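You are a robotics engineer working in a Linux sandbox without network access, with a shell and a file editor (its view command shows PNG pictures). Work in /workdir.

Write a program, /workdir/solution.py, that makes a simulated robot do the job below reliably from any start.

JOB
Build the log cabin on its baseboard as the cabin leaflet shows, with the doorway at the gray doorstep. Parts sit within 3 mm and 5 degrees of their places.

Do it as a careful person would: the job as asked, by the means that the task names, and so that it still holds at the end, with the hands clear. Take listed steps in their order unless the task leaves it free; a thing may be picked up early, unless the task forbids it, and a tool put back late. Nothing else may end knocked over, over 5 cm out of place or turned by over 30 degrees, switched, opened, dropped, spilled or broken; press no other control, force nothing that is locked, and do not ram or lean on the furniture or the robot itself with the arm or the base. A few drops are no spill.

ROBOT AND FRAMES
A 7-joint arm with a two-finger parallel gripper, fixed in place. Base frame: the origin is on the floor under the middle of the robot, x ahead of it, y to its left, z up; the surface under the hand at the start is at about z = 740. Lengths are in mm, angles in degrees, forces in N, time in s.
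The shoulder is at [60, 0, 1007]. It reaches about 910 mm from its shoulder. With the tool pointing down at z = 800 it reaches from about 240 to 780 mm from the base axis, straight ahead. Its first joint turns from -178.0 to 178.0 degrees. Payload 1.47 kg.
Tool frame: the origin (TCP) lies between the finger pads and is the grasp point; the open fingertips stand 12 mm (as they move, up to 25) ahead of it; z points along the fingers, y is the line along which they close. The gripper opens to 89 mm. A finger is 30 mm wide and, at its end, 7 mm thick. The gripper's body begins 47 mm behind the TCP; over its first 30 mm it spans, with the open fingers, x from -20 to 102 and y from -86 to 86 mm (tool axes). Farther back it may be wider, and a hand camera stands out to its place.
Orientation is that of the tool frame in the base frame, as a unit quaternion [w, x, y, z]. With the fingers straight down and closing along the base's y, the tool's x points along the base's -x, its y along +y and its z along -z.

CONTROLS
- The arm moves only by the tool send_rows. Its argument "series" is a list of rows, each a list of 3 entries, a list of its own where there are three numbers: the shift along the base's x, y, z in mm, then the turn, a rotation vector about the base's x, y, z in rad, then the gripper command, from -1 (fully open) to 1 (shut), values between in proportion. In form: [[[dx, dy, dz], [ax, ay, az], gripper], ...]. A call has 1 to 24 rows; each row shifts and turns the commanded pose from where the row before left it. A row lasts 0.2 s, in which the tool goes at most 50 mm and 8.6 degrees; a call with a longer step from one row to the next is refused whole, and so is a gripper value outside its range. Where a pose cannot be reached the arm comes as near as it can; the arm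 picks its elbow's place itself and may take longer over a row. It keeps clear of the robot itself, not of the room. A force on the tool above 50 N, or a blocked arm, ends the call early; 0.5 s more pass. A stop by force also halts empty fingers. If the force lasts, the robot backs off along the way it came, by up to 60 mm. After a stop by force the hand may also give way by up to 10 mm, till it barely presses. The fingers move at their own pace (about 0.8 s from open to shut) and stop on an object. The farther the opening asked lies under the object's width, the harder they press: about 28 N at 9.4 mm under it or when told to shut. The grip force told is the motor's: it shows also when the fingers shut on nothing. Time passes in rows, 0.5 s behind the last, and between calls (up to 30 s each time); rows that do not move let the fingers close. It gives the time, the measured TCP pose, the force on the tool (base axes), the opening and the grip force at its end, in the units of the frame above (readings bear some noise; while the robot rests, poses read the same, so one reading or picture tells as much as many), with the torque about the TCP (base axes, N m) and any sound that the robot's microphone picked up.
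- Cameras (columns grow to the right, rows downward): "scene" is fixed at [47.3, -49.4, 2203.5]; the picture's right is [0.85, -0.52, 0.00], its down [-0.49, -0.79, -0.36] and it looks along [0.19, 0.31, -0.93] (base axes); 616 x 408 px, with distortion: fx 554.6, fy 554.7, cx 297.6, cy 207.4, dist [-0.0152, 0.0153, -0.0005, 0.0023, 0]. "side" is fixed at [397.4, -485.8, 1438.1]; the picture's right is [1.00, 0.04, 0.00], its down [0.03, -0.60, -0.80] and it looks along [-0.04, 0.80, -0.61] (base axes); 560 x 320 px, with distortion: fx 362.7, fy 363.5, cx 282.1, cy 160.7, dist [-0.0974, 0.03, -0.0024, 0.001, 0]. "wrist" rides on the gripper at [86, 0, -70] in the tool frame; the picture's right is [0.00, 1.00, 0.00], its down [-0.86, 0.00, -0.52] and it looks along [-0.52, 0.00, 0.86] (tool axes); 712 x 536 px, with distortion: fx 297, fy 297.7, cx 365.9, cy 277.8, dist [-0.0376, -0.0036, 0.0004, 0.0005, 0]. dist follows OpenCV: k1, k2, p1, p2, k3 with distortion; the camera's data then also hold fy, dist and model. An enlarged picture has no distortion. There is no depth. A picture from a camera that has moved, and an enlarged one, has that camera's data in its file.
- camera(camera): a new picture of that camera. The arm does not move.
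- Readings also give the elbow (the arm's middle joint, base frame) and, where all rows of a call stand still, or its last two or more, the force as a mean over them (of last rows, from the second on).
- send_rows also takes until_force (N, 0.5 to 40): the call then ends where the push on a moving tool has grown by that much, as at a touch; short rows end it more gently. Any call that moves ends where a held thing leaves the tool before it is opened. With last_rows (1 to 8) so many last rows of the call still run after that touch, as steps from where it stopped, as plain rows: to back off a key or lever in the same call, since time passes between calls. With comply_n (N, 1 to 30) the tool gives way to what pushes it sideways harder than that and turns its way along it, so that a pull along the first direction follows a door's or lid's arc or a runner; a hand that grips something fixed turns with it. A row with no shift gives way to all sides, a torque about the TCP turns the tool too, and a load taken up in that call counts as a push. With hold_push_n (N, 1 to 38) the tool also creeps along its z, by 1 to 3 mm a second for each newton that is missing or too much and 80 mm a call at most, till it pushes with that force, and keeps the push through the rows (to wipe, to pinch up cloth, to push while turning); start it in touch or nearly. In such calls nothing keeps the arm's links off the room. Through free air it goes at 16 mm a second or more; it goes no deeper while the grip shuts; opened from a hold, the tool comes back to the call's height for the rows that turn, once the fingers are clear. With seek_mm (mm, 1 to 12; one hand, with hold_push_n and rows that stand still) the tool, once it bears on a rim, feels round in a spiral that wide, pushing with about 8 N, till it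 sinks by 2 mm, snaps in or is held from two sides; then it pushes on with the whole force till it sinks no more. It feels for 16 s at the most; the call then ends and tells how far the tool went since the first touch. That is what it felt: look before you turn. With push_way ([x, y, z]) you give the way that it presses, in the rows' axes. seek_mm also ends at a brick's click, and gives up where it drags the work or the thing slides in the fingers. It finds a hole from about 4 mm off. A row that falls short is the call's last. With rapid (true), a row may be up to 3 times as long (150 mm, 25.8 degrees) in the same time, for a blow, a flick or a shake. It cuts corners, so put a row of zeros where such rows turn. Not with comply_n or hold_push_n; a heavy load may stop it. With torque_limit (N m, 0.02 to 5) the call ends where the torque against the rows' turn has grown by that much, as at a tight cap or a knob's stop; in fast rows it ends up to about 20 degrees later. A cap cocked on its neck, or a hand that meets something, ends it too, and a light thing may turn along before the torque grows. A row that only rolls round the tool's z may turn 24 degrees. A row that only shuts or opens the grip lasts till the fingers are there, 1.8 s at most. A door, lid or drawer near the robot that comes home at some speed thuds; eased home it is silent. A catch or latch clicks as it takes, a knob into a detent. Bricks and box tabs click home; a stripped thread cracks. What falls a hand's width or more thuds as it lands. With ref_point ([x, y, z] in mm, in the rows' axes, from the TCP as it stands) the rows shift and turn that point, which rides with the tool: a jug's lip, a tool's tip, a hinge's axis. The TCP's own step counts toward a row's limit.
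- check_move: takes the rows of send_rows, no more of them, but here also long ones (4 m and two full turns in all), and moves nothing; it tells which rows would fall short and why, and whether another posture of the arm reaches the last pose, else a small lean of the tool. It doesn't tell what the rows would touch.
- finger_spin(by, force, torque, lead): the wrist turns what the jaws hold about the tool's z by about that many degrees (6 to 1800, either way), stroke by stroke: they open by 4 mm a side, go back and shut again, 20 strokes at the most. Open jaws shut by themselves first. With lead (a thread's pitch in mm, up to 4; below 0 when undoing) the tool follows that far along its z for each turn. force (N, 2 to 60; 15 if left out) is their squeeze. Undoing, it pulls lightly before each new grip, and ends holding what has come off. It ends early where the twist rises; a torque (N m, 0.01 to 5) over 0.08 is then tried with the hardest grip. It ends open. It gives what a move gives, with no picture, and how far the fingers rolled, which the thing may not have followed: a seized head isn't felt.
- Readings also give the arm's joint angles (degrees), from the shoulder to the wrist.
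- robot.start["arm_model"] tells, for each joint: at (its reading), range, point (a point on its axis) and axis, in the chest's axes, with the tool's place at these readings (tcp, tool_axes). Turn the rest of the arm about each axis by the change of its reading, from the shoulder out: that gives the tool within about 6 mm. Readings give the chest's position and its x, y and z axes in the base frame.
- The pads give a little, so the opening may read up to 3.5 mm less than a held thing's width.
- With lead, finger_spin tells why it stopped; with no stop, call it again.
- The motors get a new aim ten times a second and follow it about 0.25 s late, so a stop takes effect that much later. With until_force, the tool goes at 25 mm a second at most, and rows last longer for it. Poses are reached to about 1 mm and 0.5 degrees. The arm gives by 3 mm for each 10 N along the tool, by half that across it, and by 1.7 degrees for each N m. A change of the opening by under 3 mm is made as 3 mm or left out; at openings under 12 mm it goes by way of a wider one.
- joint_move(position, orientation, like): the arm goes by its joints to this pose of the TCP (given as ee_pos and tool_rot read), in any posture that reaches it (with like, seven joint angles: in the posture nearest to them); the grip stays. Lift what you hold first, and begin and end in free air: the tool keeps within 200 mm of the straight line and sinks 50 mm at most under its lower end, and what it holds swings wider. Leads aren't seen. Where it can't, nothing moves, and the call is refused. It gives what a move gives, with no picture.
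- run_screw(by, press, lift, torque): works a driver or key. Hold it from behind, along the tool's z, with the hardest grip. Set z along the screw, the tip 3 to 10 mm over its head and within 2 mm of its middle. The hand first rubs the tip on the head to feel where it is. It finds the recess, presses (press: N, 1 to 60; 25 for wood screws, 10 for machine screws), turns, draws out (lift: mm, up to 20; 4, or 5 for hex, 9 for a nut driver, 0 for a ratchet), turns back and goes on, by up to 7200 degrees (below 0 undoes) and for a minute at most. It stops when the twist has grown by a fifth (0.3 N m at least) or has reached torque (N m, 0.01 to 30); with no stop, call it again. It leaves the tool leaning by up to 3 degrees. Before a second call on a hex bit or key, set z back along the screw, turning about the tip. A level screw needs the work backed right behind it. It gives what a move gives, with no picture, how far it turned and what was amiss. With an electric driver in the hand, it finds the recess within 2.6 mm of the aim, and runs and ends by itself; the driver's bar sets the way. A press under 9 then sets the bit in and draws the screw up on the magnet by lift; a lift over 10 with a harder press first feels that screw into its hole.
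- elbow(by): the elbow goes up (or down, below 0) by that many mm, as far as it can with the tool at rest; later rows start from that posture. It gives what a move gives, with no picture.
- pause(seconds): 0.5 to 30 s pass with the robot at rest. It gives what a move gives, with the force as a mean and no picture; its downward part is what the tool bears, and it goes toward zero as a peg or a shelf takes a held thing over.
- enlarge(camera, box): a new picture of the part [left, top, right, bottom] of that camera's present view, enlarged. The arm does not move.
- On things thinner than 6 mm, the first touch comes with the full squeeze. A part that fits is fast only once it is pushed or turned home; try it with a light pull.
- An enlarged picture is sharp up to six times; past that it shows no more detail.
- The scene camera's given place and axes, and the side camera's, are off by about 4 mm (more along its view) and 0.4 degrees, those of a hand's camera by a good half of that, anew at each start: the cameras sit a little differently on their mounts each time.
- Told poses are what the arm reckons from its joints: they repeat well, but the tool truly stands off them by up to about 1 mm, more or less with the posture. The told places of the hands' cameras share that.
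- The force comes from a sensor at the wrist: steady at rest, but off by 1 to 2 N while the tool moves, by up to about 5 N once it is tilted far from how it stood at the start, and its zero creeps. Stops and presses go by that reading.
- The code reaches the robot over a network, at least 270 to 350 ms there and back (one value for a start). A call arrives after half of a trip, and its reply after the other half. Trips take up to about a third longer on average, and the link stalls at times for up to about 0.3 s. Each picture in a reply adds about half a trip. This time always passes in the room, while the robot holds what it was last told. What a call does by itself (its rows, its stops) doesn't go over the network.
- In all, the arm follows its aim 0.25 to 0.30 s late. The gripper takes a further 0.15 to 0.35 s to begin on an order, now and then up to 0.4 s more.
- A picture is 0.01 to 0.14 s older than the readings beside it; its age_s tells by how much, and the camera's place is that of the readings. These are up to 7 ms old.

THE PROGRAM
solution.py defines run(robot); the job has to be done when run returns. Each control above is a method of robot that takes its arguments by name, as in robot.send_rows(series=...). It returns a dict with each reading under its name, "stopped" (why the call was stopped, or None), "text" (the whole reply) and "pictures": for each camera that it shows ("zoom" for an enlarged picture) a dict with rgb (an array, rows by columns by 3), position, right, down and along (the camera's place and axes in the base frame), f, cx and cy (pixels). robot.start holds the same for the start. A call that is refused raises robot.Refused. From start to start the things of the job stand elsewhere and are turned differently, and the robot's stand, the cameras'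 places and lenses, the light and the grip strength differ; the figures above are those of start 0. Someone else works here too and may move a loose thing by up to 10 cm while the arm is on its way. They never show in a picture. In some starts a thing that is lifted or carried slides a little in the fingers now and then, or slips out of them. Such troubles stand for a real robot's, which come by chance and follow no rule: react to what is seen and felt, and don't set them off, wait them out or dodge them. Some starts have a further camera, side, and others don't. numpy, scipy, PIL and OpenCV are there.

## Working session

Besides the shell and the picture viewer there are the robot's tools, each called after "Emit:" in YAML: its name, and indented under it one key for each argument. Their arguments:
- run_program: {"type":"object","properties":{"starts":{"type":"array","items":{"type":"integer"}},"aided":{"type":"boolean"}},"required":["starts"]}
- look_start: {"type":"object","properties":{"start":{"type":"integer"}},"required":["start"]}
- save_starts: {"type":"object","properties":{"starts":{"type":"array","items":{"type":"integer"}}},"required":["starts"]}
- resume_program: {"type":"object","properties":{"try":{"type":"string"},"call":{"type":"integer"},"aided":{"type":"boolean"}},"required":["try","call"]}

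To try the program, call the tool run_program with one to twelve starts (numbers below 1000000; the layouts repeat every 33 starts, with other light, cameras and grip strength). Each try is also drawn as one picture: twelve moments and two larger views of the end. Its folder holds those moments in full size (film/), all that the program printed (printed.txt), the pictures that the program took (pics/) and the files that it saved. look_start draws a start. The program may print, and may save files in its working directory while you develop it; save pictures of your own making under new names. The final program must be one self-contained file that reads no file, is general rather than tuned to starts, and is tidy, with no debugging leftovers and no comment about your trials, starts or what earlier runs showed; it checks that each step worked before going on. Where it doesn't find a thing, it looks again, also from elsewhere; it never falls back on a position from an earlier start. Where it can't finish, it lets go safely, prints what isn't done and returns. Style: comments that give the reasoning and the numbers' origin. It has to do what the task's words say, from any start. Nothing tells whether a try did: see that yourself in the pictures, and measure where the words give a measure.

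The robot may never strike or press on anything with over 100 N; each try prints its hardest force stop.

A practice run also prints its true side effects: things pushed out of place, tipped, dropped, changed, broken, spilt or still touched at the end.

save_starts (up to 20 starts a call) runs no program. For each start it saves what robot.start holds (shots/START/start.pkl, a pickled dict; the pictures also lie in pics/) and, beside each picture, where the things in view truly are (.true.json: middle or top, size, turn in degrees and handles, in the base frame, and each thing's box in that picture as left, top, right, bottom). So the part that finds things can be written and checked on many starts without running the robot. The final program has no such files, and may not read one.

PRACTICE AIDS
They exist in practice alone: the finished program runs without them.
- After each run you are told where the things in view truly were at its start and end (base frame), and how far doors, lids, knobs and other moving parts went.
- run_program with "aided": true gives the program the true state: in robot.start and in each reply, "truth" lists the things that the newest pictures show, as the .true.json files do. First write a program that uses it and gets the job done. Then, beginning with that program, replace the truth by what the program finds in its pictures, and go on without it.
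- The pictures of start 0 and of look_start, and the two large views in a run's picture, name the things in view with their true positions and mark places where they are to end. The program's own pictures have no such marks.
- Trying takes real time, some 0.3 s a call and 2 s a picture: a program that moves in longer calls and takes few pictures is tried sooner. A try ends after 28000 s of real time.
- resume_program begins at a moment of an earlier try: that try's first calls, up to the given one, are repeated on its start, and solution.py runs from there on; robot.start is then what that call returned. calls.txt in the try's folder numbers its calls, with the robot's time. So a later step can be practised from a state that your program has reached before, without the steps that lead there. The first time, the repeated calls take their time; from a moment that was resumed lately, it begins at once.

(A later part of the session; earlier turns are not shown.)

```bash
cd /workdir && f() { grep -v "^   to \|^   at \|stock: \| fetch\|^ee_pos\|^tool_rot\|short" | sed 's/  */ /g; s/; the comm.*//' | cut -c1-140; }; echo "## 8"; sed -n '/^921 /,$p' runs/034_start8/log.txt | f | head -12; echo "## 29"; sed -n '/fetch upper front/,$p' runs/034_start29/log.txt | f | head -16; echo "## 7"; sed -n '/fetch upper back/,$p' runs/034_start7/log.txt | f | head -60
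```

```text
## 8
921 examine slat [303.9 438.8 831.8] yaw -31.0 pitch -38.3 roll 32.9 m 0.52
929 shove [317.7 416.3 892.8] [338.2 436.9 892.8]
935 examine slat [307.6 436.9 829.8] yaw -33.6 pitch -37.5 roll 31.9 m 0.42
944 pick slat [295.7 393.5 847.8] yaw -44.9 pitch -0.1 roll 30.8 m 0.65 hold [-12. 0. 23.] lean 31 open 52.6 -> 32.8
951 put slat [446.7 288. 758.8] yaw -135.0 pitch -0.1 roll -0.1 m 0.65
958 examine slat [308.6 427.4 824.2] yaw -29.1 pitch -32.3 roll 34.7 m 0.62
966 shove [286.4 545.2 870.2] [307. 524.8 870.2]
972 examine slat [308.8 427.2 823.8] yaw -28.7 pitch -32.5 roll 32.5 m 0.66
982 pick slat [308.8 427.2 823.8] yaw -28.5 pitch -32.5 roll 32.5 m 0.61 hold [-45.9 0. 83.3] lean 28 open 44.6 -> 32.8
TROUBLE With 4 parts to go: there is no room to set the roof slat down.
TROUBLE With 4 parts to go: there is no room to set the roof slat down.
TROUBLE With 4 parts to go: there is no room to set the roof slat down.
## 29
806 examine slat [ 476.7 -189.6 760.4] yaw 90.9 pitch 0.0 roll -0.0 m 0.57
815 pick slat [ 477.3 -189.8 760.4] yaw 90.9 pitch 0.0 roll -0.0 m 0.76 hold [-12. 0. 23.] lean 0 open 44.6 -> 32.6
 ! 816 send_rows stopped in row 11: the held thing left the tool
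 SLIP at [ 452.5 -111.1 923.3] t 1485.1 since grip 7.1 opening 0.0
TROUBLE With 1 parts to go: stopped in row 11: the held thing left the tool
851 stock done: missing {} surplus {} []
857 == lower back roof slat off 0.43 [ 0.7 1. -0.3 0.2 -0.1 0.3] m 0.77 t 1555
864 == lower front roof slat off 0.47 [0.8 0.2 1.1 0.9 0.3 0. ] m 0.74 t 1565
870 == upper back roof slat off 0.50 [-0.8 1.3 -0.1 0.4 -0.2 0.4] m 0.62 t 1574
876 examine slat [466.9 -95.8 752.4] yaw 167.0 pitch 0.0 roll 0.0 m 0.62
TROUBLE With 1 parts to go: stopped in row 9: the force on the tool changed by as much as was asked
 unwind 888 [-7.1, 30.0, -81.1, 84.5, 29.7, 90.2, -19.9] [-64.0, 10.4, -3.2, 85.7, 0.6, 83.9, -0.5] clock: 1609.4
 unwind 908 [-70.8, -25.2, 105.3, 84.9, 24.4, 87.9, -16.5] [48.8, 10.6, 3.3, 85.4, -0.4, 84.0, 0.3] clock: 1647.9
925 stock done: missing {} surplus {} []
932 examine slat [466.8 -96.1 752.4] yaw 167.0 pitch 0.0 roll 0.0 m 0.54
TROUBLE With 1 parts to go: stopped in row 9: the force on the tool changed by as much as was asked
## 7
756 examine slat [ 385. -326.3 760.2] yaw 95.0 pitch 0.0 roll -0.0 m 0.59
 ! 765 send_rows stopped in row 4: the held thing left the tool
 SLIP at [ 385.6 -338.3 824. ] t 1311.3 since grip 3.0 opening 0.0
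TROUBLE With 2 parts to go: stopped in row 4: the held thing left the tool
 unwind 787 [-99.3, -12.3, 147.7, 85.3, 6.7, 84.3, -4.7] [50.4, 10.5, 2.8, 85.6, -0.4, 83.9, 0.2] clock: 1349.6
805 stock done: missing {} surplus {} []
811 == lower back roof slat off 0.60 [ 1.1 1.3 -0.5 0.9 0.2 0.5] m 0.78 t 1391
817 == lower front roof slat off 0.71 [0.8 0.6 1.9 1. 0.3 0.5] m 0.75 t 1399
824 examine slat [ 379.6 -327.2 760.2] yaw 89.9 pitch 0.0 roll -0.0 m 0.62
833 pick slat [ 379. -327. 760.2] yaw 89.6 pitch 0.0 roll -0.0 m 0.76 hold [-12. 0. 23.] lean 0 open 44.6 -> 32.8
837 line_up dhold [0.55, -0.41, -0.16, 0.0, 0.41, 0.16] m 0.74 dbase [0.14, 0.09, 0.01] m 0.73
 h -0.5 False
TROUBLE With 2 parts to go: the upper back roof slat isn't to be seen in its seat.
 unwind 856 [79.0, -11.7, -150.0, 85.7, -5.8, 84.3, 3.9] [-72.1, 10.6, -3.2, 85.5, 0.6, 84.1, -0.4] clock: 1474.8
907 stock done: missing {} surplus {} ['slat [435.5 -56.5 863.2] yaw -99.8 pitch 0.1 roll -12.6 m 0.64']
913 examine slat [435.1 -56.3 862.7] yaw -99.8 pitch -0.0 roll -13.5 m 0.69
922 pick slat [435. -56.6 862.7] yaw -100.1 pitch -0.0 roll -13.5 m 0.71 hold [-12. 0. 23.] lean 13 open 44.6 -> 32.8
926 line_up dhold [0.81, -0.06, 0.14, 0.0, -0.21, 0.13] m 0.77 dbase [-0.17, 0.01, -0.03] m 0.77
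 h 0.6 False
TROUBLE With 2 parts to go: the baseboard isn't where it was seen.
TROUBLE With 2 parts to go: there is no free way for the hand.
1059 stock done: missing {} surplus {} ['slat [415.5 -53. 882.8] yaw 79.6 pitch -0.1 roll 126.7 m 0.46']
TROUBLE With 2 parts to go: the roof slat isn't where it was seen.
1119 stock done: missing {} surplus {} ['slat [415.5 -53. 882.8] yaw 79.6 pitch 0.0 roll 126.1 m 0.48']
1125 examine slat [419.6 -53.7 867.3] yaw 79.6 pitch 0.2 roll -159.0 m 0.62
 ! 1132 send_rows stopped in row 1: the held thing left the tool
 SLIP at [431.7 -43.9 895.3] t 1946.9 since grip 358.0 opening 0.0
TROUBLE With 2 parts to go: the fingers shut to 0 mm on the roof slat.
1183 stock done: missing {} surplus {} ['slat [456.8 -59.5 835.8] yaw 79.3 pitch -0.0 roll 143.3 m 0.69']
1189 examine slat [456.7 -59.4 850.6] yaw 79.3 pitch -0.0 roll 39.8 m 0.66
TROUBLE With 2 parts to go: the fingers shut to 0 mm on the roof slat.
1248 stock done: missing {} surplus {} ['slat [424.4 -54.6 865.2] yaw -100.7 pitch 0.0 roll 147.8 m 0.73']
1254 examine slat [424.3 -54.7 864.7] yaw -100.7 pitch -0.1 roll 149.0 m 0.74
1260 == upper back roof slat off 0.55 [-0.1 1.7 0. 0.4 0.2 0.4] m 0.73 t 2162
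1266 == lower back roof slat off 0.66 [ 1.4 1.3 -0.6 0. 0.2 0.4] m 0.77 t 2170
1273 == lower front roof slat off 0.31 [ 0.8 -0.4 0.2 0.9 0.3 0.3] m 0.76 t 2180
1279 == upper back roof slat off 0.49 [-0.1 1.4 0.3 0.3 0. 0.3] m 0.71 t 2188
1286 examine slat [ 441.7 -321.2 760.2] yaw 95.0 pitch 0.0 roll -0.0 m 0.55
1296 pick slat [ 441.9 -322. 760.2] yaw 95.1 pitch 0.0 roll -0.0 m 0.75 hold [-12. 0. 23.] lean 0 open 44.6 -> 32.8
 ! 1297 send_rows stopped in row 21: the held thing left the tool
 SLIP at [403.7 -85.2 947.8] t 2220.3 since grip 8.3 opening 0.0
TROUBLE With 1 parts to go: stopped in row 21: the held thing left the tool
TROUBLE With 1 parts to go: there is no free way for the hand.
1345 stock done: missing {} surplus {} []
1353 == lower back roof slat off 0.63 [ 1.5 1.2 0. -0.1 0.2 0.3] m 0.74 t 2306
1359 == lower front roof slat off 0.21 [0.5 0.1 0.2 1. 0.3 0.1] m 0.76 t 2315
1365 == upper back roof slat off 0.39 [-0.3 1.1 0.3 0.3 -0. 0.2] m 0.72 t 2324
1371 examine slat [ 500.9 -156.3 748.9] yaw 55.1 pitch -2.8 roll -3.3 m 0.61
1380 pick slat [ 499.9 -155.9 748.9] yaw 54.8 pitch -2.8 roll -3.3 m 0.72 hold [-41.2 -0. 32.9] lean 13 open 38.6 -> 33.3
1383 line_up dhold [-1.21, -0.06, -0.56, 0.0, 1.13, 0.01] m 0.64 dbase [0.4, -0.48, 0.14] m 0.69
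 h 0.6 False
1395 == upper front roof slat off 0.47 [-0.6 0.8 1. 0.9 0.1 0.2] m 0.75 t 2376
1401 == lower back roof slat off 0.46 [ 1.1 0.8 0. -0. -0. 0.2] m 0.77 t 2386
1407 == lower front roof slat off 0.22 [ 0.5 0.4 -0.2 0. 0.3 -0.1] m 0.78 t 2394
1413 == upper back roof slat off 0.31 [-0.4 0.8 0.3 0.2 -0.1 0.2] m 0.71 t 2401
1420 == upper front roof slat off 0.49 [-0.5 1. 0.9 0.9 0.1 0.1] m 0.75 t 2410
PRINT The cabin is built; each part was seen in its seat.
END
```

```bash
cd /workdir; ls; ls dev runs | head -100; wc -l dev/*.py
```

```text
bak
dev
pics
runs
shots
solution.py
start0
tmp
dev:
10_base.py
20_shapes.py
25_seats.py
30_vision.py
35_world.py
40_arm.py
50_scout.py
60_plan.py
70_build.py
dbg.py
e1.py
e2.py
e3.py
e4.py
e5.py
e6.py
e7.py
load.py
mk.sh
res.sh
xlib.py
zz_debug.py

runs:
003_start13
004_start13
005_start13
006_start1
006_start28
007_start0
008_start0
009_start0
010_start0
011_start1
011_start12
011_start2
011_start22
011_start25
011_start28
011_start31
012_start0
013_start0
014_start0
015_start0
016_start0
016_start4
017_start0
017_start1
017_start28
017_start5
018_start1
019_start1
020_start28
021_start28
022_start28
023_start28
024_start31
025_start1
025_start25
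025_start28
025_start5
026_start25
026_start28
027_start0
027_start11
027_start13
027_start2
027_start22
027_start25
027_start28
027_start9
028_start25
029_start25
030_start1
030_start17
030_start23
031_start1
031_start17
031_start24
032_start17
033_start17
034_start10
034_start27
034_start29
034_start3
034_start32
034_start6
034_start7
034_start8
    86 dev/10_base.py
   205 dev/20_shapes.py
    49 dev/25_seats.py
   248 dev/30_vision.py
   503 dev/35_world.py
   175 dev/40_arm.py
   247 dev/50_scout.py
   256 dev/60_plan.py
   346 dev/70_build.py
    36 dev/dbg.py
    20 dev/e1.py
    34 dev/e2.py
    34 dev/e3.py
    20 dev/e4.py
    19 dev/e5.py
    23 dev/e6.py
    55 dev/e7.py
     2 dev/load.py
    46 dev/xlib.py
   122 dev/zz_debug.py
  2526 total
```

```bash
cd /workdir; cat dev/70_build.py
```

```text
# ---------------------------------------------------------------- handling the parts

def surroundings(body, spare):
    low, high = body.shape.low - spare, body.shape.high + spare
    return carry(body.T, box(low[0], high[0], low[1], high[1], low[2], high[2]))


class Handler(Scout):
    """Picks parts up, sets them down and pushes them."""

    def pick(self, grip):
        body, arm = grip.body, self.arm
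        arm.grip(grip.opening)
        self.travel(grip.T @ shift(z=-HOVER))
        # A last look, as someone may have moved the part while the arm was on its way.
        seen = body.T
        view = self.shot(surroundings(body, 30))
        dark = np.median(view.sample(view.project(body.points[None])[0]).max(2)) < 25
        fit_along(body, [view], SLIDING, self.world.cabin + self.world.loose, shift(*body.middle))
        if dark and body.match < 0.45:
            body.T = seen                          # the hand's own shadow hides it
        elif body.match < 0.25 or abs(body.points - carry(seen, body.shape.points)).max() > 5:
            body.T = seen
            raise Trouble(f"the {body.name} isn't where it was seen")
        T = grip.T
        self.world.misses.append(T)                # till the part is seen to come along
        self.go(T @ shift(z=-28))
        self.go(T, step=4.0, until_force=5)
        arm.grip(0.0)
        if not 0.45 * grip.width < arm.opening < grip.opening - 3.5:
            raise Trouble(f"the fingers shut to {arm.opening:.0f} mm on the {body.name}")
        self.world.loose.remove(body)
        self.held, self.hold, self.width, body.aloft = body, grip.hold, arm.opening, True
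        # The part may be caught under another, so the first of the way is felt.
        self.go(T @ shift(z=-8), step=4.0, until_force=8)
        self.go(T @ shift(z=-HOVER), step=15.0)
        self.check_hold()
        self.world.misses.pop()
        # The pads give, so that the opening may read up to 3.5 mm less than the width.
        if not -4.2 < self.width - grip.width < 3:
            raise Trouble(f"the {body.name} has turned between the pads")

    def check_hold(self):
        if self.arm.opening < self.width - 4:
            raise Trouble(f"the {self.held.name} slipped out")

    def let_go(self, spare=8.0):
        """Opens the fingers a little. The part counts as loose where the hand had it."""
        body, self.held = self.held, None
        body.T, body.aloft = self.arm.pose @ self.hold, False
        self.world.loose.append(body)
        self.arm.grip(min(FULL_OPEN, self.width + spare + 1))
        return body

    def withdraw(self):
        T = self.arm.aim
        self.go(T @ shift(z=-8), step=8.0)
        self.go(T @ shift(z=-HOVER))

    def put(self, poses):
        """Sets the held part down in the first of the poses that suits the hand, and gives that."""
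        for pose in poses:
            T = pose @ inv(self.hold)
            way = [shift(z=3) @ T @ shift(z=-back) for back in (0, 20, HOVER)]
            hand = hand_points(round(self.width + 11))
            if all(strain(P) < 0.8 and self.world.clearance(carry(P, hand), (), 2) > 1.3 for P in way):
                break
        else:
            raise Trouble(f"there is no room to set the {self.held.name} down")
        self.travel(shift(z=30) @ T)
        self.check_hold()
        # A part that has slid in the fingers may land early.
        if not self.arm.move(shift(z=8) @ T, step=4.0, until_force=4):
            self.arm.move(shift(z=-6) @ T, step=1.5, until_force=4)
        self.check_hold()
        self.let_go(10.0)
        self.arm.settle()
        self.withdraw()
        return pose

    def shove(self, start, *way):
        """Pushes with the shut fingers from a tool pose through further ones."""
        self.arm.grip(0.0)
        self.travel(start @ shift(z=-HOVER))
        self.go(start @ shift(z=-25))
        self.go(start, step=4.0, until_force=5)
        self.arm.move(*way, step=2.5, until_force=6)
        self.go(shift(*10 * unit((start - way[-1])[:3, 3])) @ self.arm.aim, step=4.0)
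        self.withdraw()

    def drag(self, start, end):
        """Presses lightly on a part with the shut fingers, whose pads take it along."""
        self.arm.grip(0.0)
        self.travel(start @ shift(z=-HOVER))
        self.go(start @ shift(z=-15))
        if self.arm.move(shift(z=-9) @ start, step=1.5, until_force=3):
            self.arm.move(shift(*(end - start)[:3, 3]) @ self.arm.aim, step=2.5, hold_push_n=5)
        self.arm.move(self.arm.aim @ shift(z=-15), step=8.0)
        self.arm.settle(1.0)                       # holding the push has shifted the commanded pose
        self.withdraw()

    def free_hand(self):
        """Backs off after a step has failed, and sets down what the hand still holds."""
        arm = self.arm
        arm.settle()
        if self.held and arm.opening < self.width - 4:
            self.held = None
        if not self.held and arm.asked == 0 and arm.opening > 4:
            arm.grip(min(FULL_OPEN, arm.opening + 9))
        if self.room(arm.pose, enough=20.0) < 20:
            arm.move(arm.aim @ shift(z=-40), step=5.0, until_force=15)
        if self.world.cabin_lost:
            self.world.relocate(self.survey(self.world.table))
        if self.held:
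            self.put(free_spots(self.world, self.held))


# ---------------------------------------------------------------- building

def share_of_tolerance(off):
    """A misfit as a share of the 3 mm and 5 degrees that the job allows."""
    return max(np.linalg.norm(off[:3]) / 3.0, np.linalg.norm(off[3:]) / 5.0)


class Builder(Handler):
    """Sets the parts into the cabin, one seat after the other."""

    checked = True                 # whether the cabin was looked at since it may have been jogged

    def find_cabin(self, views, trust=1.0):
        """Measures where the cabin stands. Its height is known by touch."""
        world, before = self.world, self.world.base.T
        fit(world.cabin, views, [3, 3, 0.01, 0.01, 0.01, 0.7],
            world.loose + [self.held] * bool(self.held), (4, 2, 1.2))
        seen = world.base.T
        if world.cabin_lost:
            trust = 0.0
        elif np.linalg.norm((seen - before)[:3, 3]) > 2.5:
            trust = 1.0                            # that is no error of measurement
        for body in world.cabin:
            body.T = blend(before, seen, trust) @ inv(seen) @ body.T
        if not trust:
            raise Trouble("the baseboard isn't where it was seen")

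    def line_up(self, pose):
        """Measures the held part and the cabin in one picture; gives the tool's pose for seating.

        For that a part is held beside its wall, and a slat past the roof's end, so that it
        stands out against other colours.
        """
        world, body = self.world, self.held
        place = world.base.T @ pose
        T = place @ inv(self.hold)
        axis, gap, away = (0, 32, T[:3, 0]) if body.kind == "slat" else (
            1, 38, (place - world.base.T)[:3, 3])
        aside = gap * unit(place[:3, axis] * [1, 1, 0]) * np.sign(place[:3, axis] @ away)
        self.travel(eased(shift(*aside + 70 * UP) @ T))
        self.check_hold()
        view = self.shot(carry(self.arm.aim, box(-20, 130, -85, 85, 80, 80)))
        self.check_hold()
        body.T = view.tool @ self.hold
        # This one slanting view puts the cabin some 0.5 mm too far off, so it counts by half.
        self.find_cabin([view], 0.5)
        # The pads leave the part free only to slide and swivel between them.
        give, pads = 0.3 if body.kind == "slat" else 1.0, view.tool @ shift(z=15)
        before = body.T
        fit_along(body, [view], [5, 0.5, give, 0.2, 1.5 * give, 0.3], world.cabin, pads)
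        self.hold = inv(view.tool) @ body.T
        # One picture can't well tell a large slide from a swivel. A new grip settles that.
        if body.match < 0.3 or abs(twist(inv(pads) @ body.T @ inv(before) @ pads)).max() > 3:
            raise Trouble(f"the {body.name} has slid in the fingers")
        return world.base.T @ pose @ inv(self.hold)

    def set_in(self, seat, pose):
        """Lowers the held part into its seat, and lets go once it has sunk all the way."""
        # The notches have 0.7 mm of play, which adds up from course to course. The first try aims
        # halfway to where the notches below were seen, and later ones by that play to each side.
        drift = self.world.drift_under(seat)
        for share, along, across in ((0.5, 0, 0), (1, 0, 0), (1, 0.7, 0), (1, -0.7, 0),
                                     (1, 0, 0.7), (1, 0, -0.7)):
            T = self.line_up(shift(*share * drift) @ pose @ shift(along, across))
            up = (self.world.base.T @ pose)[:3, 2] * np.sign(pose[2, 2])
            self.go(shift(*36 * up) @ T, step=25.0)
            if self.arm.move(shift(*13 * up) @ T, step=5.0, until_force=6):
                raise Trouble(f"something is in the way of the {seat.name}")
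            # A slat isn't pressed down, which would twist it out of the fingers.
            depth = 0 if seat.kind == "slat" else 4
            touched = self.arm.move(shift(*-depth * up) @ T, step=1.2, until_force=4)
            self.check_hold()
            # A log whose notch has missed stays 4.9 mm high.
            if (self.arm.pose - T)[:3, 3] @ up < 2.6 and (touched or not depth):
                body = self.let_go()
                self.withdraw()
                return body
            self.go(shift(*26 * up) @ T, step=10.0)
        raise Trouble(f"the {seat.name} doesn't go in")

    def misfit(self, body, seat):
        """Looks at a part in the cabin; gives how far it is off its seat, along its own axes."""
        world = self.world
        views = self.look_across(body)
        self.find_cabin(views)
        place = min((world.base.T @ seat.T @ twin for twin in TWINS[seat.kind]),
                    key=lambda T: np.linalg.norm(T - body.T))
        body.T, slack = place, [3, 3, 3, 0.3, 2, 2]
        if seat.kind == "slat":
            fit_along(body, views, slack, world.cabin, None)
        else:
            fit([body], views, slack, world.cabin, (5, 2.5, 1.2))
        if body.match < 0.4:
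            world.loose.remove(body)
            raise Trouble(f"the {seat.name} isn't to be seen in its seat")
        return twist(inv(place) @ body.T)

    def accept(self, body, seat, limit=0.83):
        """Counts the part as built in if it is seen in its seat. A slat is pushed along to it.

        The measurement is good to about 0.5 mm, so a sixth of the tolerance is kept in hand.
        """
        world = self.world
        off = self.misfit(body, seat)
        for past in (0, 1, 2):
            if seat.kind == "slat" and abs(off[0]) > 1.5 and share_of_tolerance(off) > 0.65 \
                    and share_of_tolerance(off * [0, 1, 1, 1, 1, 1]) < 1:
                self.shove(*nudging(world.base.T @ seat.T, body, past))
                off = self.misfit(body, seat)
        if share_of_tolerance(off) > limit:
            return False
        world.loose.remove(body)
        world.placed.append(body)
        body.seat = seat
        if seat.kind != "slat":
            body.drift = (inv(world.base.T) @ body.T - seat.T)[:3, 3] * [1, 1, 0]
            body.T = world.base.T @ seat.T
        return True

    def check_cabin(self):
        """Looks again at the parts that may have been jogged. Those amiss count as loose again."""
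        for body in self.world.topmost:
            self.accept(self.world.unseat(body), body.seat, limit=1.0)
        self.checked = True

    def prepare(self, body):
        """Does the next thing that is needed before a part can be taken for its seat."""
        world = self.world
        grip = any_grip(world, body)
        way = None if grip else freeing(world, body)
        if not (grip or way) and world.on_base(body) and world.placed:
            # It has fallen where the walls shut it in, so the newest part comes off again.
            return self.prepare(world.unseat(world.placed[-1]))
        if way:
            (self.drag if way[0] else self.shove)(*way[1:])
        elif not grip:
            raise Trouble(f"the {body.name} can't be gripped")
        elif body.upright:
            self.pick(grip)
            self.put(free_spots(world, body))
        else:
            self.pick(grip)
            pose = self.put(ledge_spots(world, body))
            if body.kind == "gable":
                self.shove(*righting(pose))

    def advance(self):
        """Fills the next seat, or does one thing that is needed first."""
        world = self.world
        # Whatever lies loose on the baseboard or on other parts is in the way, and goes first.
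        strays = [body for body in world.loose if world.on_base(body) and world.vacant]
        if not (strays or self.checked):
            return self.check_cabin()
        seat = world.vacant[0]
        parts = strays or [body for body in world.loose if body.kind == seat.kind]
        if not parts:
            raise Trouble(f"no {NAMES[seat.kind]} is to be seen")
        body = self.examine(min(parts, key=lambda part: (
            not world.raised(part), not part.upright, radius(part.middle))))
        if body.kind != seat.kind or len(strays) > 1:
            return self.prepare(body)
        if strays and is_near(world, body, seat) and self.accept(body, seat):
            return None
        for grip in grips(body, for_seating=True) if body.upright else ():
            pose = seating(world, seat, grip) if is_free(world, grip) else None
            if pose is not None:
                self.pick(grip)
                self.checked &= len(world.vacant) > 1      # the whole roof gets a last look
                return self.accept(self.set_in(seat, pose), seat)
        return self.prepare(body)

    def recover(self, again):
        """Frees the hand after a trouble, and makes the map good if there is reason to doubt it."""
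        self.free_hand()
        if self.world.missing:
            self.checked = False                   # a part may have fallen on the cabin
        if self.world.missing or self.world.surplus or again:
            self.take_stock()

    def build(self):
        """Works through the seats, with a bounded number of tries for each."""
        rounds, troubles = collections.Counter(), collections.Counter()
        shaken = False
        while self.undone or not self.checked:
            stage = len(self.undone)
            rounds[stage] += 1
            if rounds[stage] > 30 or troubles[stage] > 9:
                return
            try:
                if not self.mapped:
                    self.map_table()
                elif shaken:
                    self.recover(troubles[stage] > 1)
                shaken = False
                self.advance()
            except (Trouble, self.robot.Refused) as trouble:
                print(f"With {stage} parts to go: {trouble}.")
                troubles[stage] += 1
                shaken = True

    @property
    def undone(self):
        return self.world.vacant if self.mapped else SEATS

    def retire(self):
        """Leaves the hand empty and high over the table."""
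        arm = self.arm
        with contextlib.suppress(Trouble, self.robot.Refused):
            if self.held:
                self.free_hand()
        if self.held:
            # No free spot was to be had, so the part goes down where the hand is.
            arm.move(shift(z=TABLE_Z - arm.aim[2, 3]) @ arm.aim, step=5.0, until_force=4)
            self.let_go()
        arm.move(eased(shift(z=max(0.0, HIGH - arm.aim[2, 3])) @ arm.aim))


def run(robot):
    builder = Builder(robot)
    try:
        builder.build()
    finally:
        builder.retire()
    if builder.undone:
        print("Not done: " + ", ".join(seat.name for seat in builder.undone) + ".")
    elif not builder.checked:
        print("Not done: the last look at the roof.")
    else:
        print("The cabin is built; each part was seen in its seat.")
```

```bash
cd /workdir; cat dev/10_base.py dev/20_shapes.py dev/25_seats.py
```

```text
"""Builds the log cabin of the leaflet on its baseboard.

The hand's camera maps the table, and each part's pose is found by fitting a
model of its edges to pictures. A part that lies on its side is first turned
upright. Just above its seat the held part and the cabin are measured in one
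picture, so that the errors of the camera's mount and of the arm cancel. Each
part is looked at again once it is let go. Lengths are in mm, angles in degrees.
"""
import collections
import contextlib
import functools
import itertools
import math

import cv2
import numpy as np
from numpy.linalg import inv
from scipy.ndimage import map_coordinates
from scipy.spatial import ConvexHull
from scipy.spatial.transform import Rotation


# ---------------------------------------------------------------- geometry

UP = np.array([0.0, 0.0, 1.0])


def unit(v):
    v = np.asarray(v, float)
    return v / np.linalg.norm(v, axis=-1, keepdims=True).clip(1e-12)


def wrap(angle):
    return (angle + 180.0) % 360.0 - 180.0


def heading(v):
    return math.degrees(math.atan2(v[1], v[0]))


def level(angle):
    """The level unit vector with that heading."""
    return np.array([math.cos(math.radians(angle)), math.sin(math.radians(angle)), 0.0])


def shift(x=0.0, y=0.0, z=0.0):
    T = np.eye(4)
    T[:3, 3] = x, y, z
    return T


def turn(x=0.0, y=0.0, z=0.0):
    """The pose for a rotation vector in degrees."""
    T = np.eye(4)
    T[:3, :3] = cv2.Rodrigues(np.radians([x, y, z], dtype=float))[0]
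    return T


def frame(axes, origin):
    T = shift(*origin)
    T[:3, :3] = axes
    return T


def carry(T, points):
    return np.asarray(points, float) @ T[:3, :3].T + T[:3, 3]


def twist(T):
    """Shift and rotation vector (degrees) of a pose, as six numbers."""
    return np.r_[T[:3, 3], Rotation.from_matrix(T[:3, :3]).as_rotvec(degrees=True)]


def untwist(v):
    return shift(*v[:3]) @ turn(*v[3:])


def blend(a, b, share):
    """The pose that lies that share of the way from a to b."""
    return a @ untwist(share * twist(inv(a) @ b))


def angle_between(a, b):
    return math.degrees(math.acos(float(np.clip(unit(a) @ unit(b), -1, 1))))


# ---------------------------------------------------------------- the parts
# All sizes were measured in enlarged pictures of the parts. A part's x runs
# along it and its z points up when it stands as in the cabin.

LOG_W, LOG_H = 14.4, 19.5          # section of a log
LOG_ROUND = 3.4                    # radius of the section's corners
CHAMFER = 0.8                      # on the ends and on the notches' shoulders
NOTCH_W, NOTCH_D = 15.8, LOG_H / 4
BAY_X, BAY_Y = 76.0, 38.0          # the walls' middles on the baseboard
BASE_H = 21.2                      # the baseboard's thickness
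GABLE_L, GABLE_W, GABLE_H = 134.0, 14.4, 51.2
EAVE_X, EAVE_Z = 58.3, 17.3        # the corner where a gable's slope meets its lip
SLOPE = 30.0
BOARD_H = 9.0                      # the two boards on which the parts are laid out
RAIL_H = 8.0                       # the rails under the slats
SLAT_L, SLAT_W, SLAT_H = 200.0, 32.6, 6.0


class Shape:
    """A rigid thing made of convex pieces, each given as (paint, corners)."""

    def __init__(self, pieces):
        self.paints = [paint for paint, _ in pieces]
        self.corners = [np.array(c, float) for _, c in pieces]
        self.points = np.vstack(self.corners)
        self.low, self.high = self.points.min(0), self.points.max(0)
        hulls = [ConvexHull(c) for c in self.corners]
        self.planes = [np.unique(h.equations.round(5), axis=0) for h in hulls]
        # For keeping clear of it, pieces that lie in one row count as one solid.
        lanes = {}
        for paint, corners in zip(self.paints, self.corners):
            lanes.setdefault((paint, round(corners[:, 1].mean())), []).extend(corners)
        self.solids = [np.unique(ConvexHull(c).equations.round(5), axis=0) for c in lanes.values()]
        rows = [row for k, hull in enumerate(hulls) for row in self._edge_samples(k, hull)]
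        self.at, self.tangent, self.side_a, self.side_b, self.span, self.piece = (
            np.array(column) for column in zip(*rows))

    def contains(self, points):
        return np.any([(points @ planes[:, :3].T + planes[:, 3]).max(1) < 0
                       for planes in self.planes], axis=0)

    def core(self):
        """Points that fill the shape, one for each 8 cubic mm."""
        lines = [np.arange(a + 1 + (b - a) % 2 / 2, b, 2.0) for a, b in zip(self.low, self.high)]
        points = np.stack(np.meshgrid(*lines), -1).reshape(-1, 3)
        return points[self.contains(points)]

    @property
    def weight(self):
        """The middle of its weight."""
        return self.core.mean(0)

    def _edge_samples(self, k, hull, step=2.5):
        for face, (corners, neighbours) in enumerate(zip(hull.simplices, hull.neighbors)):
            for opposite, other in enumerate(neighbours):
                a, b = hull.equations[face, :3], hull.equations[other, :3]
                if other < face or a @ b > 0.9999:
                    continue
                p, q = hull.points[np.delete(corners, opposite)]
                length = np.linalg.norm(q - p)
                count = max(1, round(length / step))
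                for point in p + np.outer((np.arange(count) + 0.5) / count, q - p):
                    # Where two pieces of one paint join, the picture shows no edge.
                    if not any((planes[:, :3] @ point + planes[:, 3]).max() < 0.02
                               for j, planes in enumerate(self.planes)
                               if j != k and self.paints[j] == self.paints[k]):
                        yield point, (q - p) / length, a, b, length / count, k


def box(x0, x1, y0, y1, z0, z1):
    return list(itertools.product((x0, x1), (y0, y1), (z0, z1)))


def log_section(inset=0.0):
    arc = np.radians([0, 30, 60, 90])
    return [(sy * (LOG_W / 2 - LOG_ROUND + (LOG_ROUND - inset) * math.cos(a)),
             sz * (LOG_H / 2 - LOG_ROUND + (LOG_ROUND - inset) * math.sin(a)))
            for sy in (-1, 1) for sz in (-1, 1) for a in arc]


def log_pieces(length, notches, y=0.0, sill=False):
    """A log; a sill is a log's upper half."""
    floor = 0.0 if sill else -LOG_H
    cuts = [-length / 2] + [n + s * NOTCH_W / 2 for n in notches for s in (-1, 1)] + [length / 2]
    pieces = [[(x, y + sy, max(sz, floor))
               for x, inset in ((a, CHAMFER), (a + CHAMFER, 0), (b - CHAMFER, 0), (b, CHAMFER))
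               for sy, sz in log_section(inset)] for a, b in zip(cuts[::2], cuts[1::2])]
    pieces += [box(n - NOTCH_W / 2 - CHAMFER, n + NOTCH_W / 2 + CHAMFER, y - LOG_W / 2, y + LOG_W / 2,
                   max(-NOTCH_D, floor), NOTCH_D) for n in notches]
    return [("log", corners) for corners in pieces]


def gable_pieces():
    """The origin lies half a log's height over the foot, as for the logs."""
    inner, outer, end = BAY_Y - NOTCH_W / 2, BAY_Y + NOTCH_W / 2, GABLE_L / 2
    outlines = [[(-EAVE_X, NOTCH_D), (EAVE_X, NOTCH_D), (EAVE_X, EAVE_Z), (0, GABLE_H),
                 (-EAVE_X, EAVE_Z)], [(-inner, 0), (inner, 0), (inner, NOTCH_D), (-inner, NOTCH_D)]]
    for s in (-1, 1):
        lip = [(EAVE_X, 0), (end, 0), (end, 19.4), (61.3, 22.0), (EAVE_X, EAVE_Z)]
        foot = [(outer, 0), (EAVE_X, 0), (EAVE_X, NOTCH_D), (outer, NOTCH_D)]
        outlines += [[(s * x, z) for x, z in outline] for outline in (lip, foot)]
    return [("gable", [(x, s * GABLE_W / 2, z - LOG_H / 2) for x, z in outline for s in (-1, 1)])
            for outline in outlines]


SHAPES = {
    "long": Shape(log_pieces(190.0, (-BAY_X, BAY_X))),
    "end": Shape(log_pieces(114.0, (-BAY_Y, BAY_Y))),
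    "door": Shape(log_pieces(75.0, (18.5,))),        # its notch is at the +x end
    "gable": Shape(gable_pieces()),
    "slat": Shape([("slat", box(-SLAT_L / 2, SLAT_L / 2, -SLAT_W / 2, SLAT_W / 2,
                                -SLAT_H / 2, SLAT_H / 2))]),
    "board": Shape([("board", box(-145, 145, -159.5, 159.5, 0, BOARD_H))]),
    # The baseboard's origin lies between its two sills; the doorstep is toward -y.
    "base": Shape([("base", box(-121.8, 121.8, -91.8, 75.6, -BASE_H, -1.5)
                    + box(-118.8, 118.8, -88.8, 72.6, -BASE_H, 0)),
                   ("step", box(-21.2, 21.2, -71.2, -48.8, 0, 5.7))]
                  + log_pieces(190.0, (-BAY_X, BAY_X), -BAY_Y, sill=True)
                  + log_pieces(190.0, (-BAY_X, BAY_X), BAY_Y, sill=True)),
}
NAMES = {"long": "long log", "end": "end log", "door": "doorway log", "gable": "gable",
         "slat": "roof slat"}


class Body:
    """A thing of some kind and its pose in the base frame."""

    def __init__(self, kind, T, shape=None):
        self.kind, self.shape, self.T = kind, shape or SHAPES[kind], T
        self.aloft = False         # in the hand it casts no shadow on its own outline
        self.match = 0.0           # share of its outline that the last fit found in the pictures
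        self.seat = None           # its place in the cabin, once it is built in
        self.drift = np.zeros(3)   # how far it was seen off that, in the baseboard's axes

    @property
    def T(self):
        return self._T

    @T.setter
    def T(self, T):
        self._T, self.points = T, carry(T, self.shape.points)
        self.low, self.high = self.points.min(0), self.points.max(0)

    @property
    def name(self):
        return NAMES[self.kind]

    @property
    def middle(self):
        return carry(self.T, (self.shape.low + self.shape.high) / 2)

    @property
    def size(self):
        return self.shape.high - self.shape.low

    @property
    def resting(self):
        """The quarter turns about x that bring the body's z nearest to upright."""
        return max((turn(x=angle) for angle in (0, 90, 180, 270)), key=lambda Q: (self.T @ Q)[2, 2])

    @property
    def upright(self):
        return abs(self.resting[2, 2]) > 0.5

    def near(self, other, gap):
        """A rough test: may the two be within that gap?"""
        spans = np.linalg.norm(self.size) + np.linalg.norm(other.size)
        return np.linalg.norm(self.middle - other.middle) < spans / 2 + gap

    def overlap(self, other):
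        """The volume that the two bodies would have to share."""
        return 8.0 * other.shape.contains(carry(inv(other.T) @ self.T, self.shape.core)).sum()

    def distance(self, points):
        """How far each point lies outside the body, at the least; below 0 inside."""
        local = carry(inv(self.T), points)
        found = np.maximum(local - self.shape.high, self.shape.low - local).max(-1)
        close = found < 25
        found[close] = np.min([(local[close] @ planes[:, :3].T + planes[:, 3]).max(-1, initial=-99)
                               for planes in self.shape.solids], axis=0)
        return found

    def hits(self, eye, targets, short=0.3):
        """For each target, the piece (or -1) that the sight line meets `short` mm before it."""
        back = inv(self.T)
        eye, targets = carry(back, eye), carry(back, targets)
        rays = targets - eye
        ends = 1 - short / np.linalg.norm(rays, axis=1)
        first, found = ends.copy(), np.full(len(targets), -1)
        with np.errstate(divide="ignore", invalid="ignore"):
            cuts = (np.array([self.shape.low, self.shape.high])[:, None] - eye) / rays
            near = np.flatnonzero(cuts.min(0).max(1) < np.minimum(cuts.max(0).min(1), ends))
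            for k, planes in enumerate(self.shape.planes if len(near) else ()):
                # The pieces are shrunk a little, or an edge would hide itself.
                gap = planes[:, :3] @ eye + planes[:, 3] + 0.08
                rate = rays[near] @ planes[:, :3].T
                cut = -gap / rate
                enter = np.where(rate < 0, cut, 0).max(1)
                leave = np.where(rate >= 0, cut, np.inf).min(1)
                met = (enter < leave) & (enter < first[near])
                first[near[met]], found[near[met]] = enter[met], k
        return found



# ---------------------------------------------------------------- the cabin

HALF_TURNS = [np.eye(4), turn(x=180), turn(z=180), turn(y=180)]
# The turns that leave a part alike.
TWINS = {"long": HALF_TURNS, "end": HALF_TURNS, "slat": HALF_TURNS,
         "door": HALF_TURNS[:2], "gable": HALF_TURNS[::2]}


class Seat:
    """A part's place in the cabin, as a pose in the baseboard's frame."""

    def __init__(self, name, kind, T):
        self.name, self.kind, self.T = name, kind, T
        self.entries = [T]         # the poses in which the part may be let go
        if kind == "slat":
            # Square to the back slope the hand would be out of reach, and its lower finger would
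            # land on the slat below. So a slat is let go less steep than the roof, 2 mm over it
            # and 2.5 mm too far up. It slides down to its stop by itself.
            edge = shift(y=SLAT_W / 2, z=-SLAT_H / 2)
            self.entries = [T @ shift(0, 2.5, 2.0) @ edge @ turn(x=-less) @ inv(edge)
                            for less in (7, 10, 13, 17, 21)]


def leaflet_seats():
    """The cabin leaflet's steps 2 to 10. Each course lies half a log over the one before."""
    seats = []
    for course in range(1, 8):
        z = course * LOG_H / 2
        sides = (("left", -1), ("right", 1))
        if course % 2:
            kind = "end" if course < 7 else "gable"
            parts = [(side, kind, shift(s * BAY_X, 0, z) @ turn(z=90)) for side, s in sides]
        else:
            parts = [("back", "long", shift(0, BAY_Y, z))]
            parts += [("front", "long", shift(0, -BAY_Y, z))] if course == 6 else [
                (side, "door", shift(s * (BAY_X - 18.5), -BAY_Y, z) @ turn(z=90 - s * 90))
                for side, s in sides]
        seats += [Seat(f"{side} {NAMES[kind]} of course {course}", kind, T)
                  for side, kind, T in parts]
    eave = shift(0, -EAVE_X, 3 * LOG_H + EAVE_Z) @ turn(x=SLOPE)
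    return seats + [Seat(f"{row} {side} roof slat", "slat",
                         turn(z=yaw) @ eave @ shift(y=(k + 0.5) * SLAT_W, z=SLAT_H / 2))
                    for k, row in enumerate(("lower", "upper"))
                    for side, yaw in (("back", 180), ("front", 0))]


SEATS = leaflet_seats()
```

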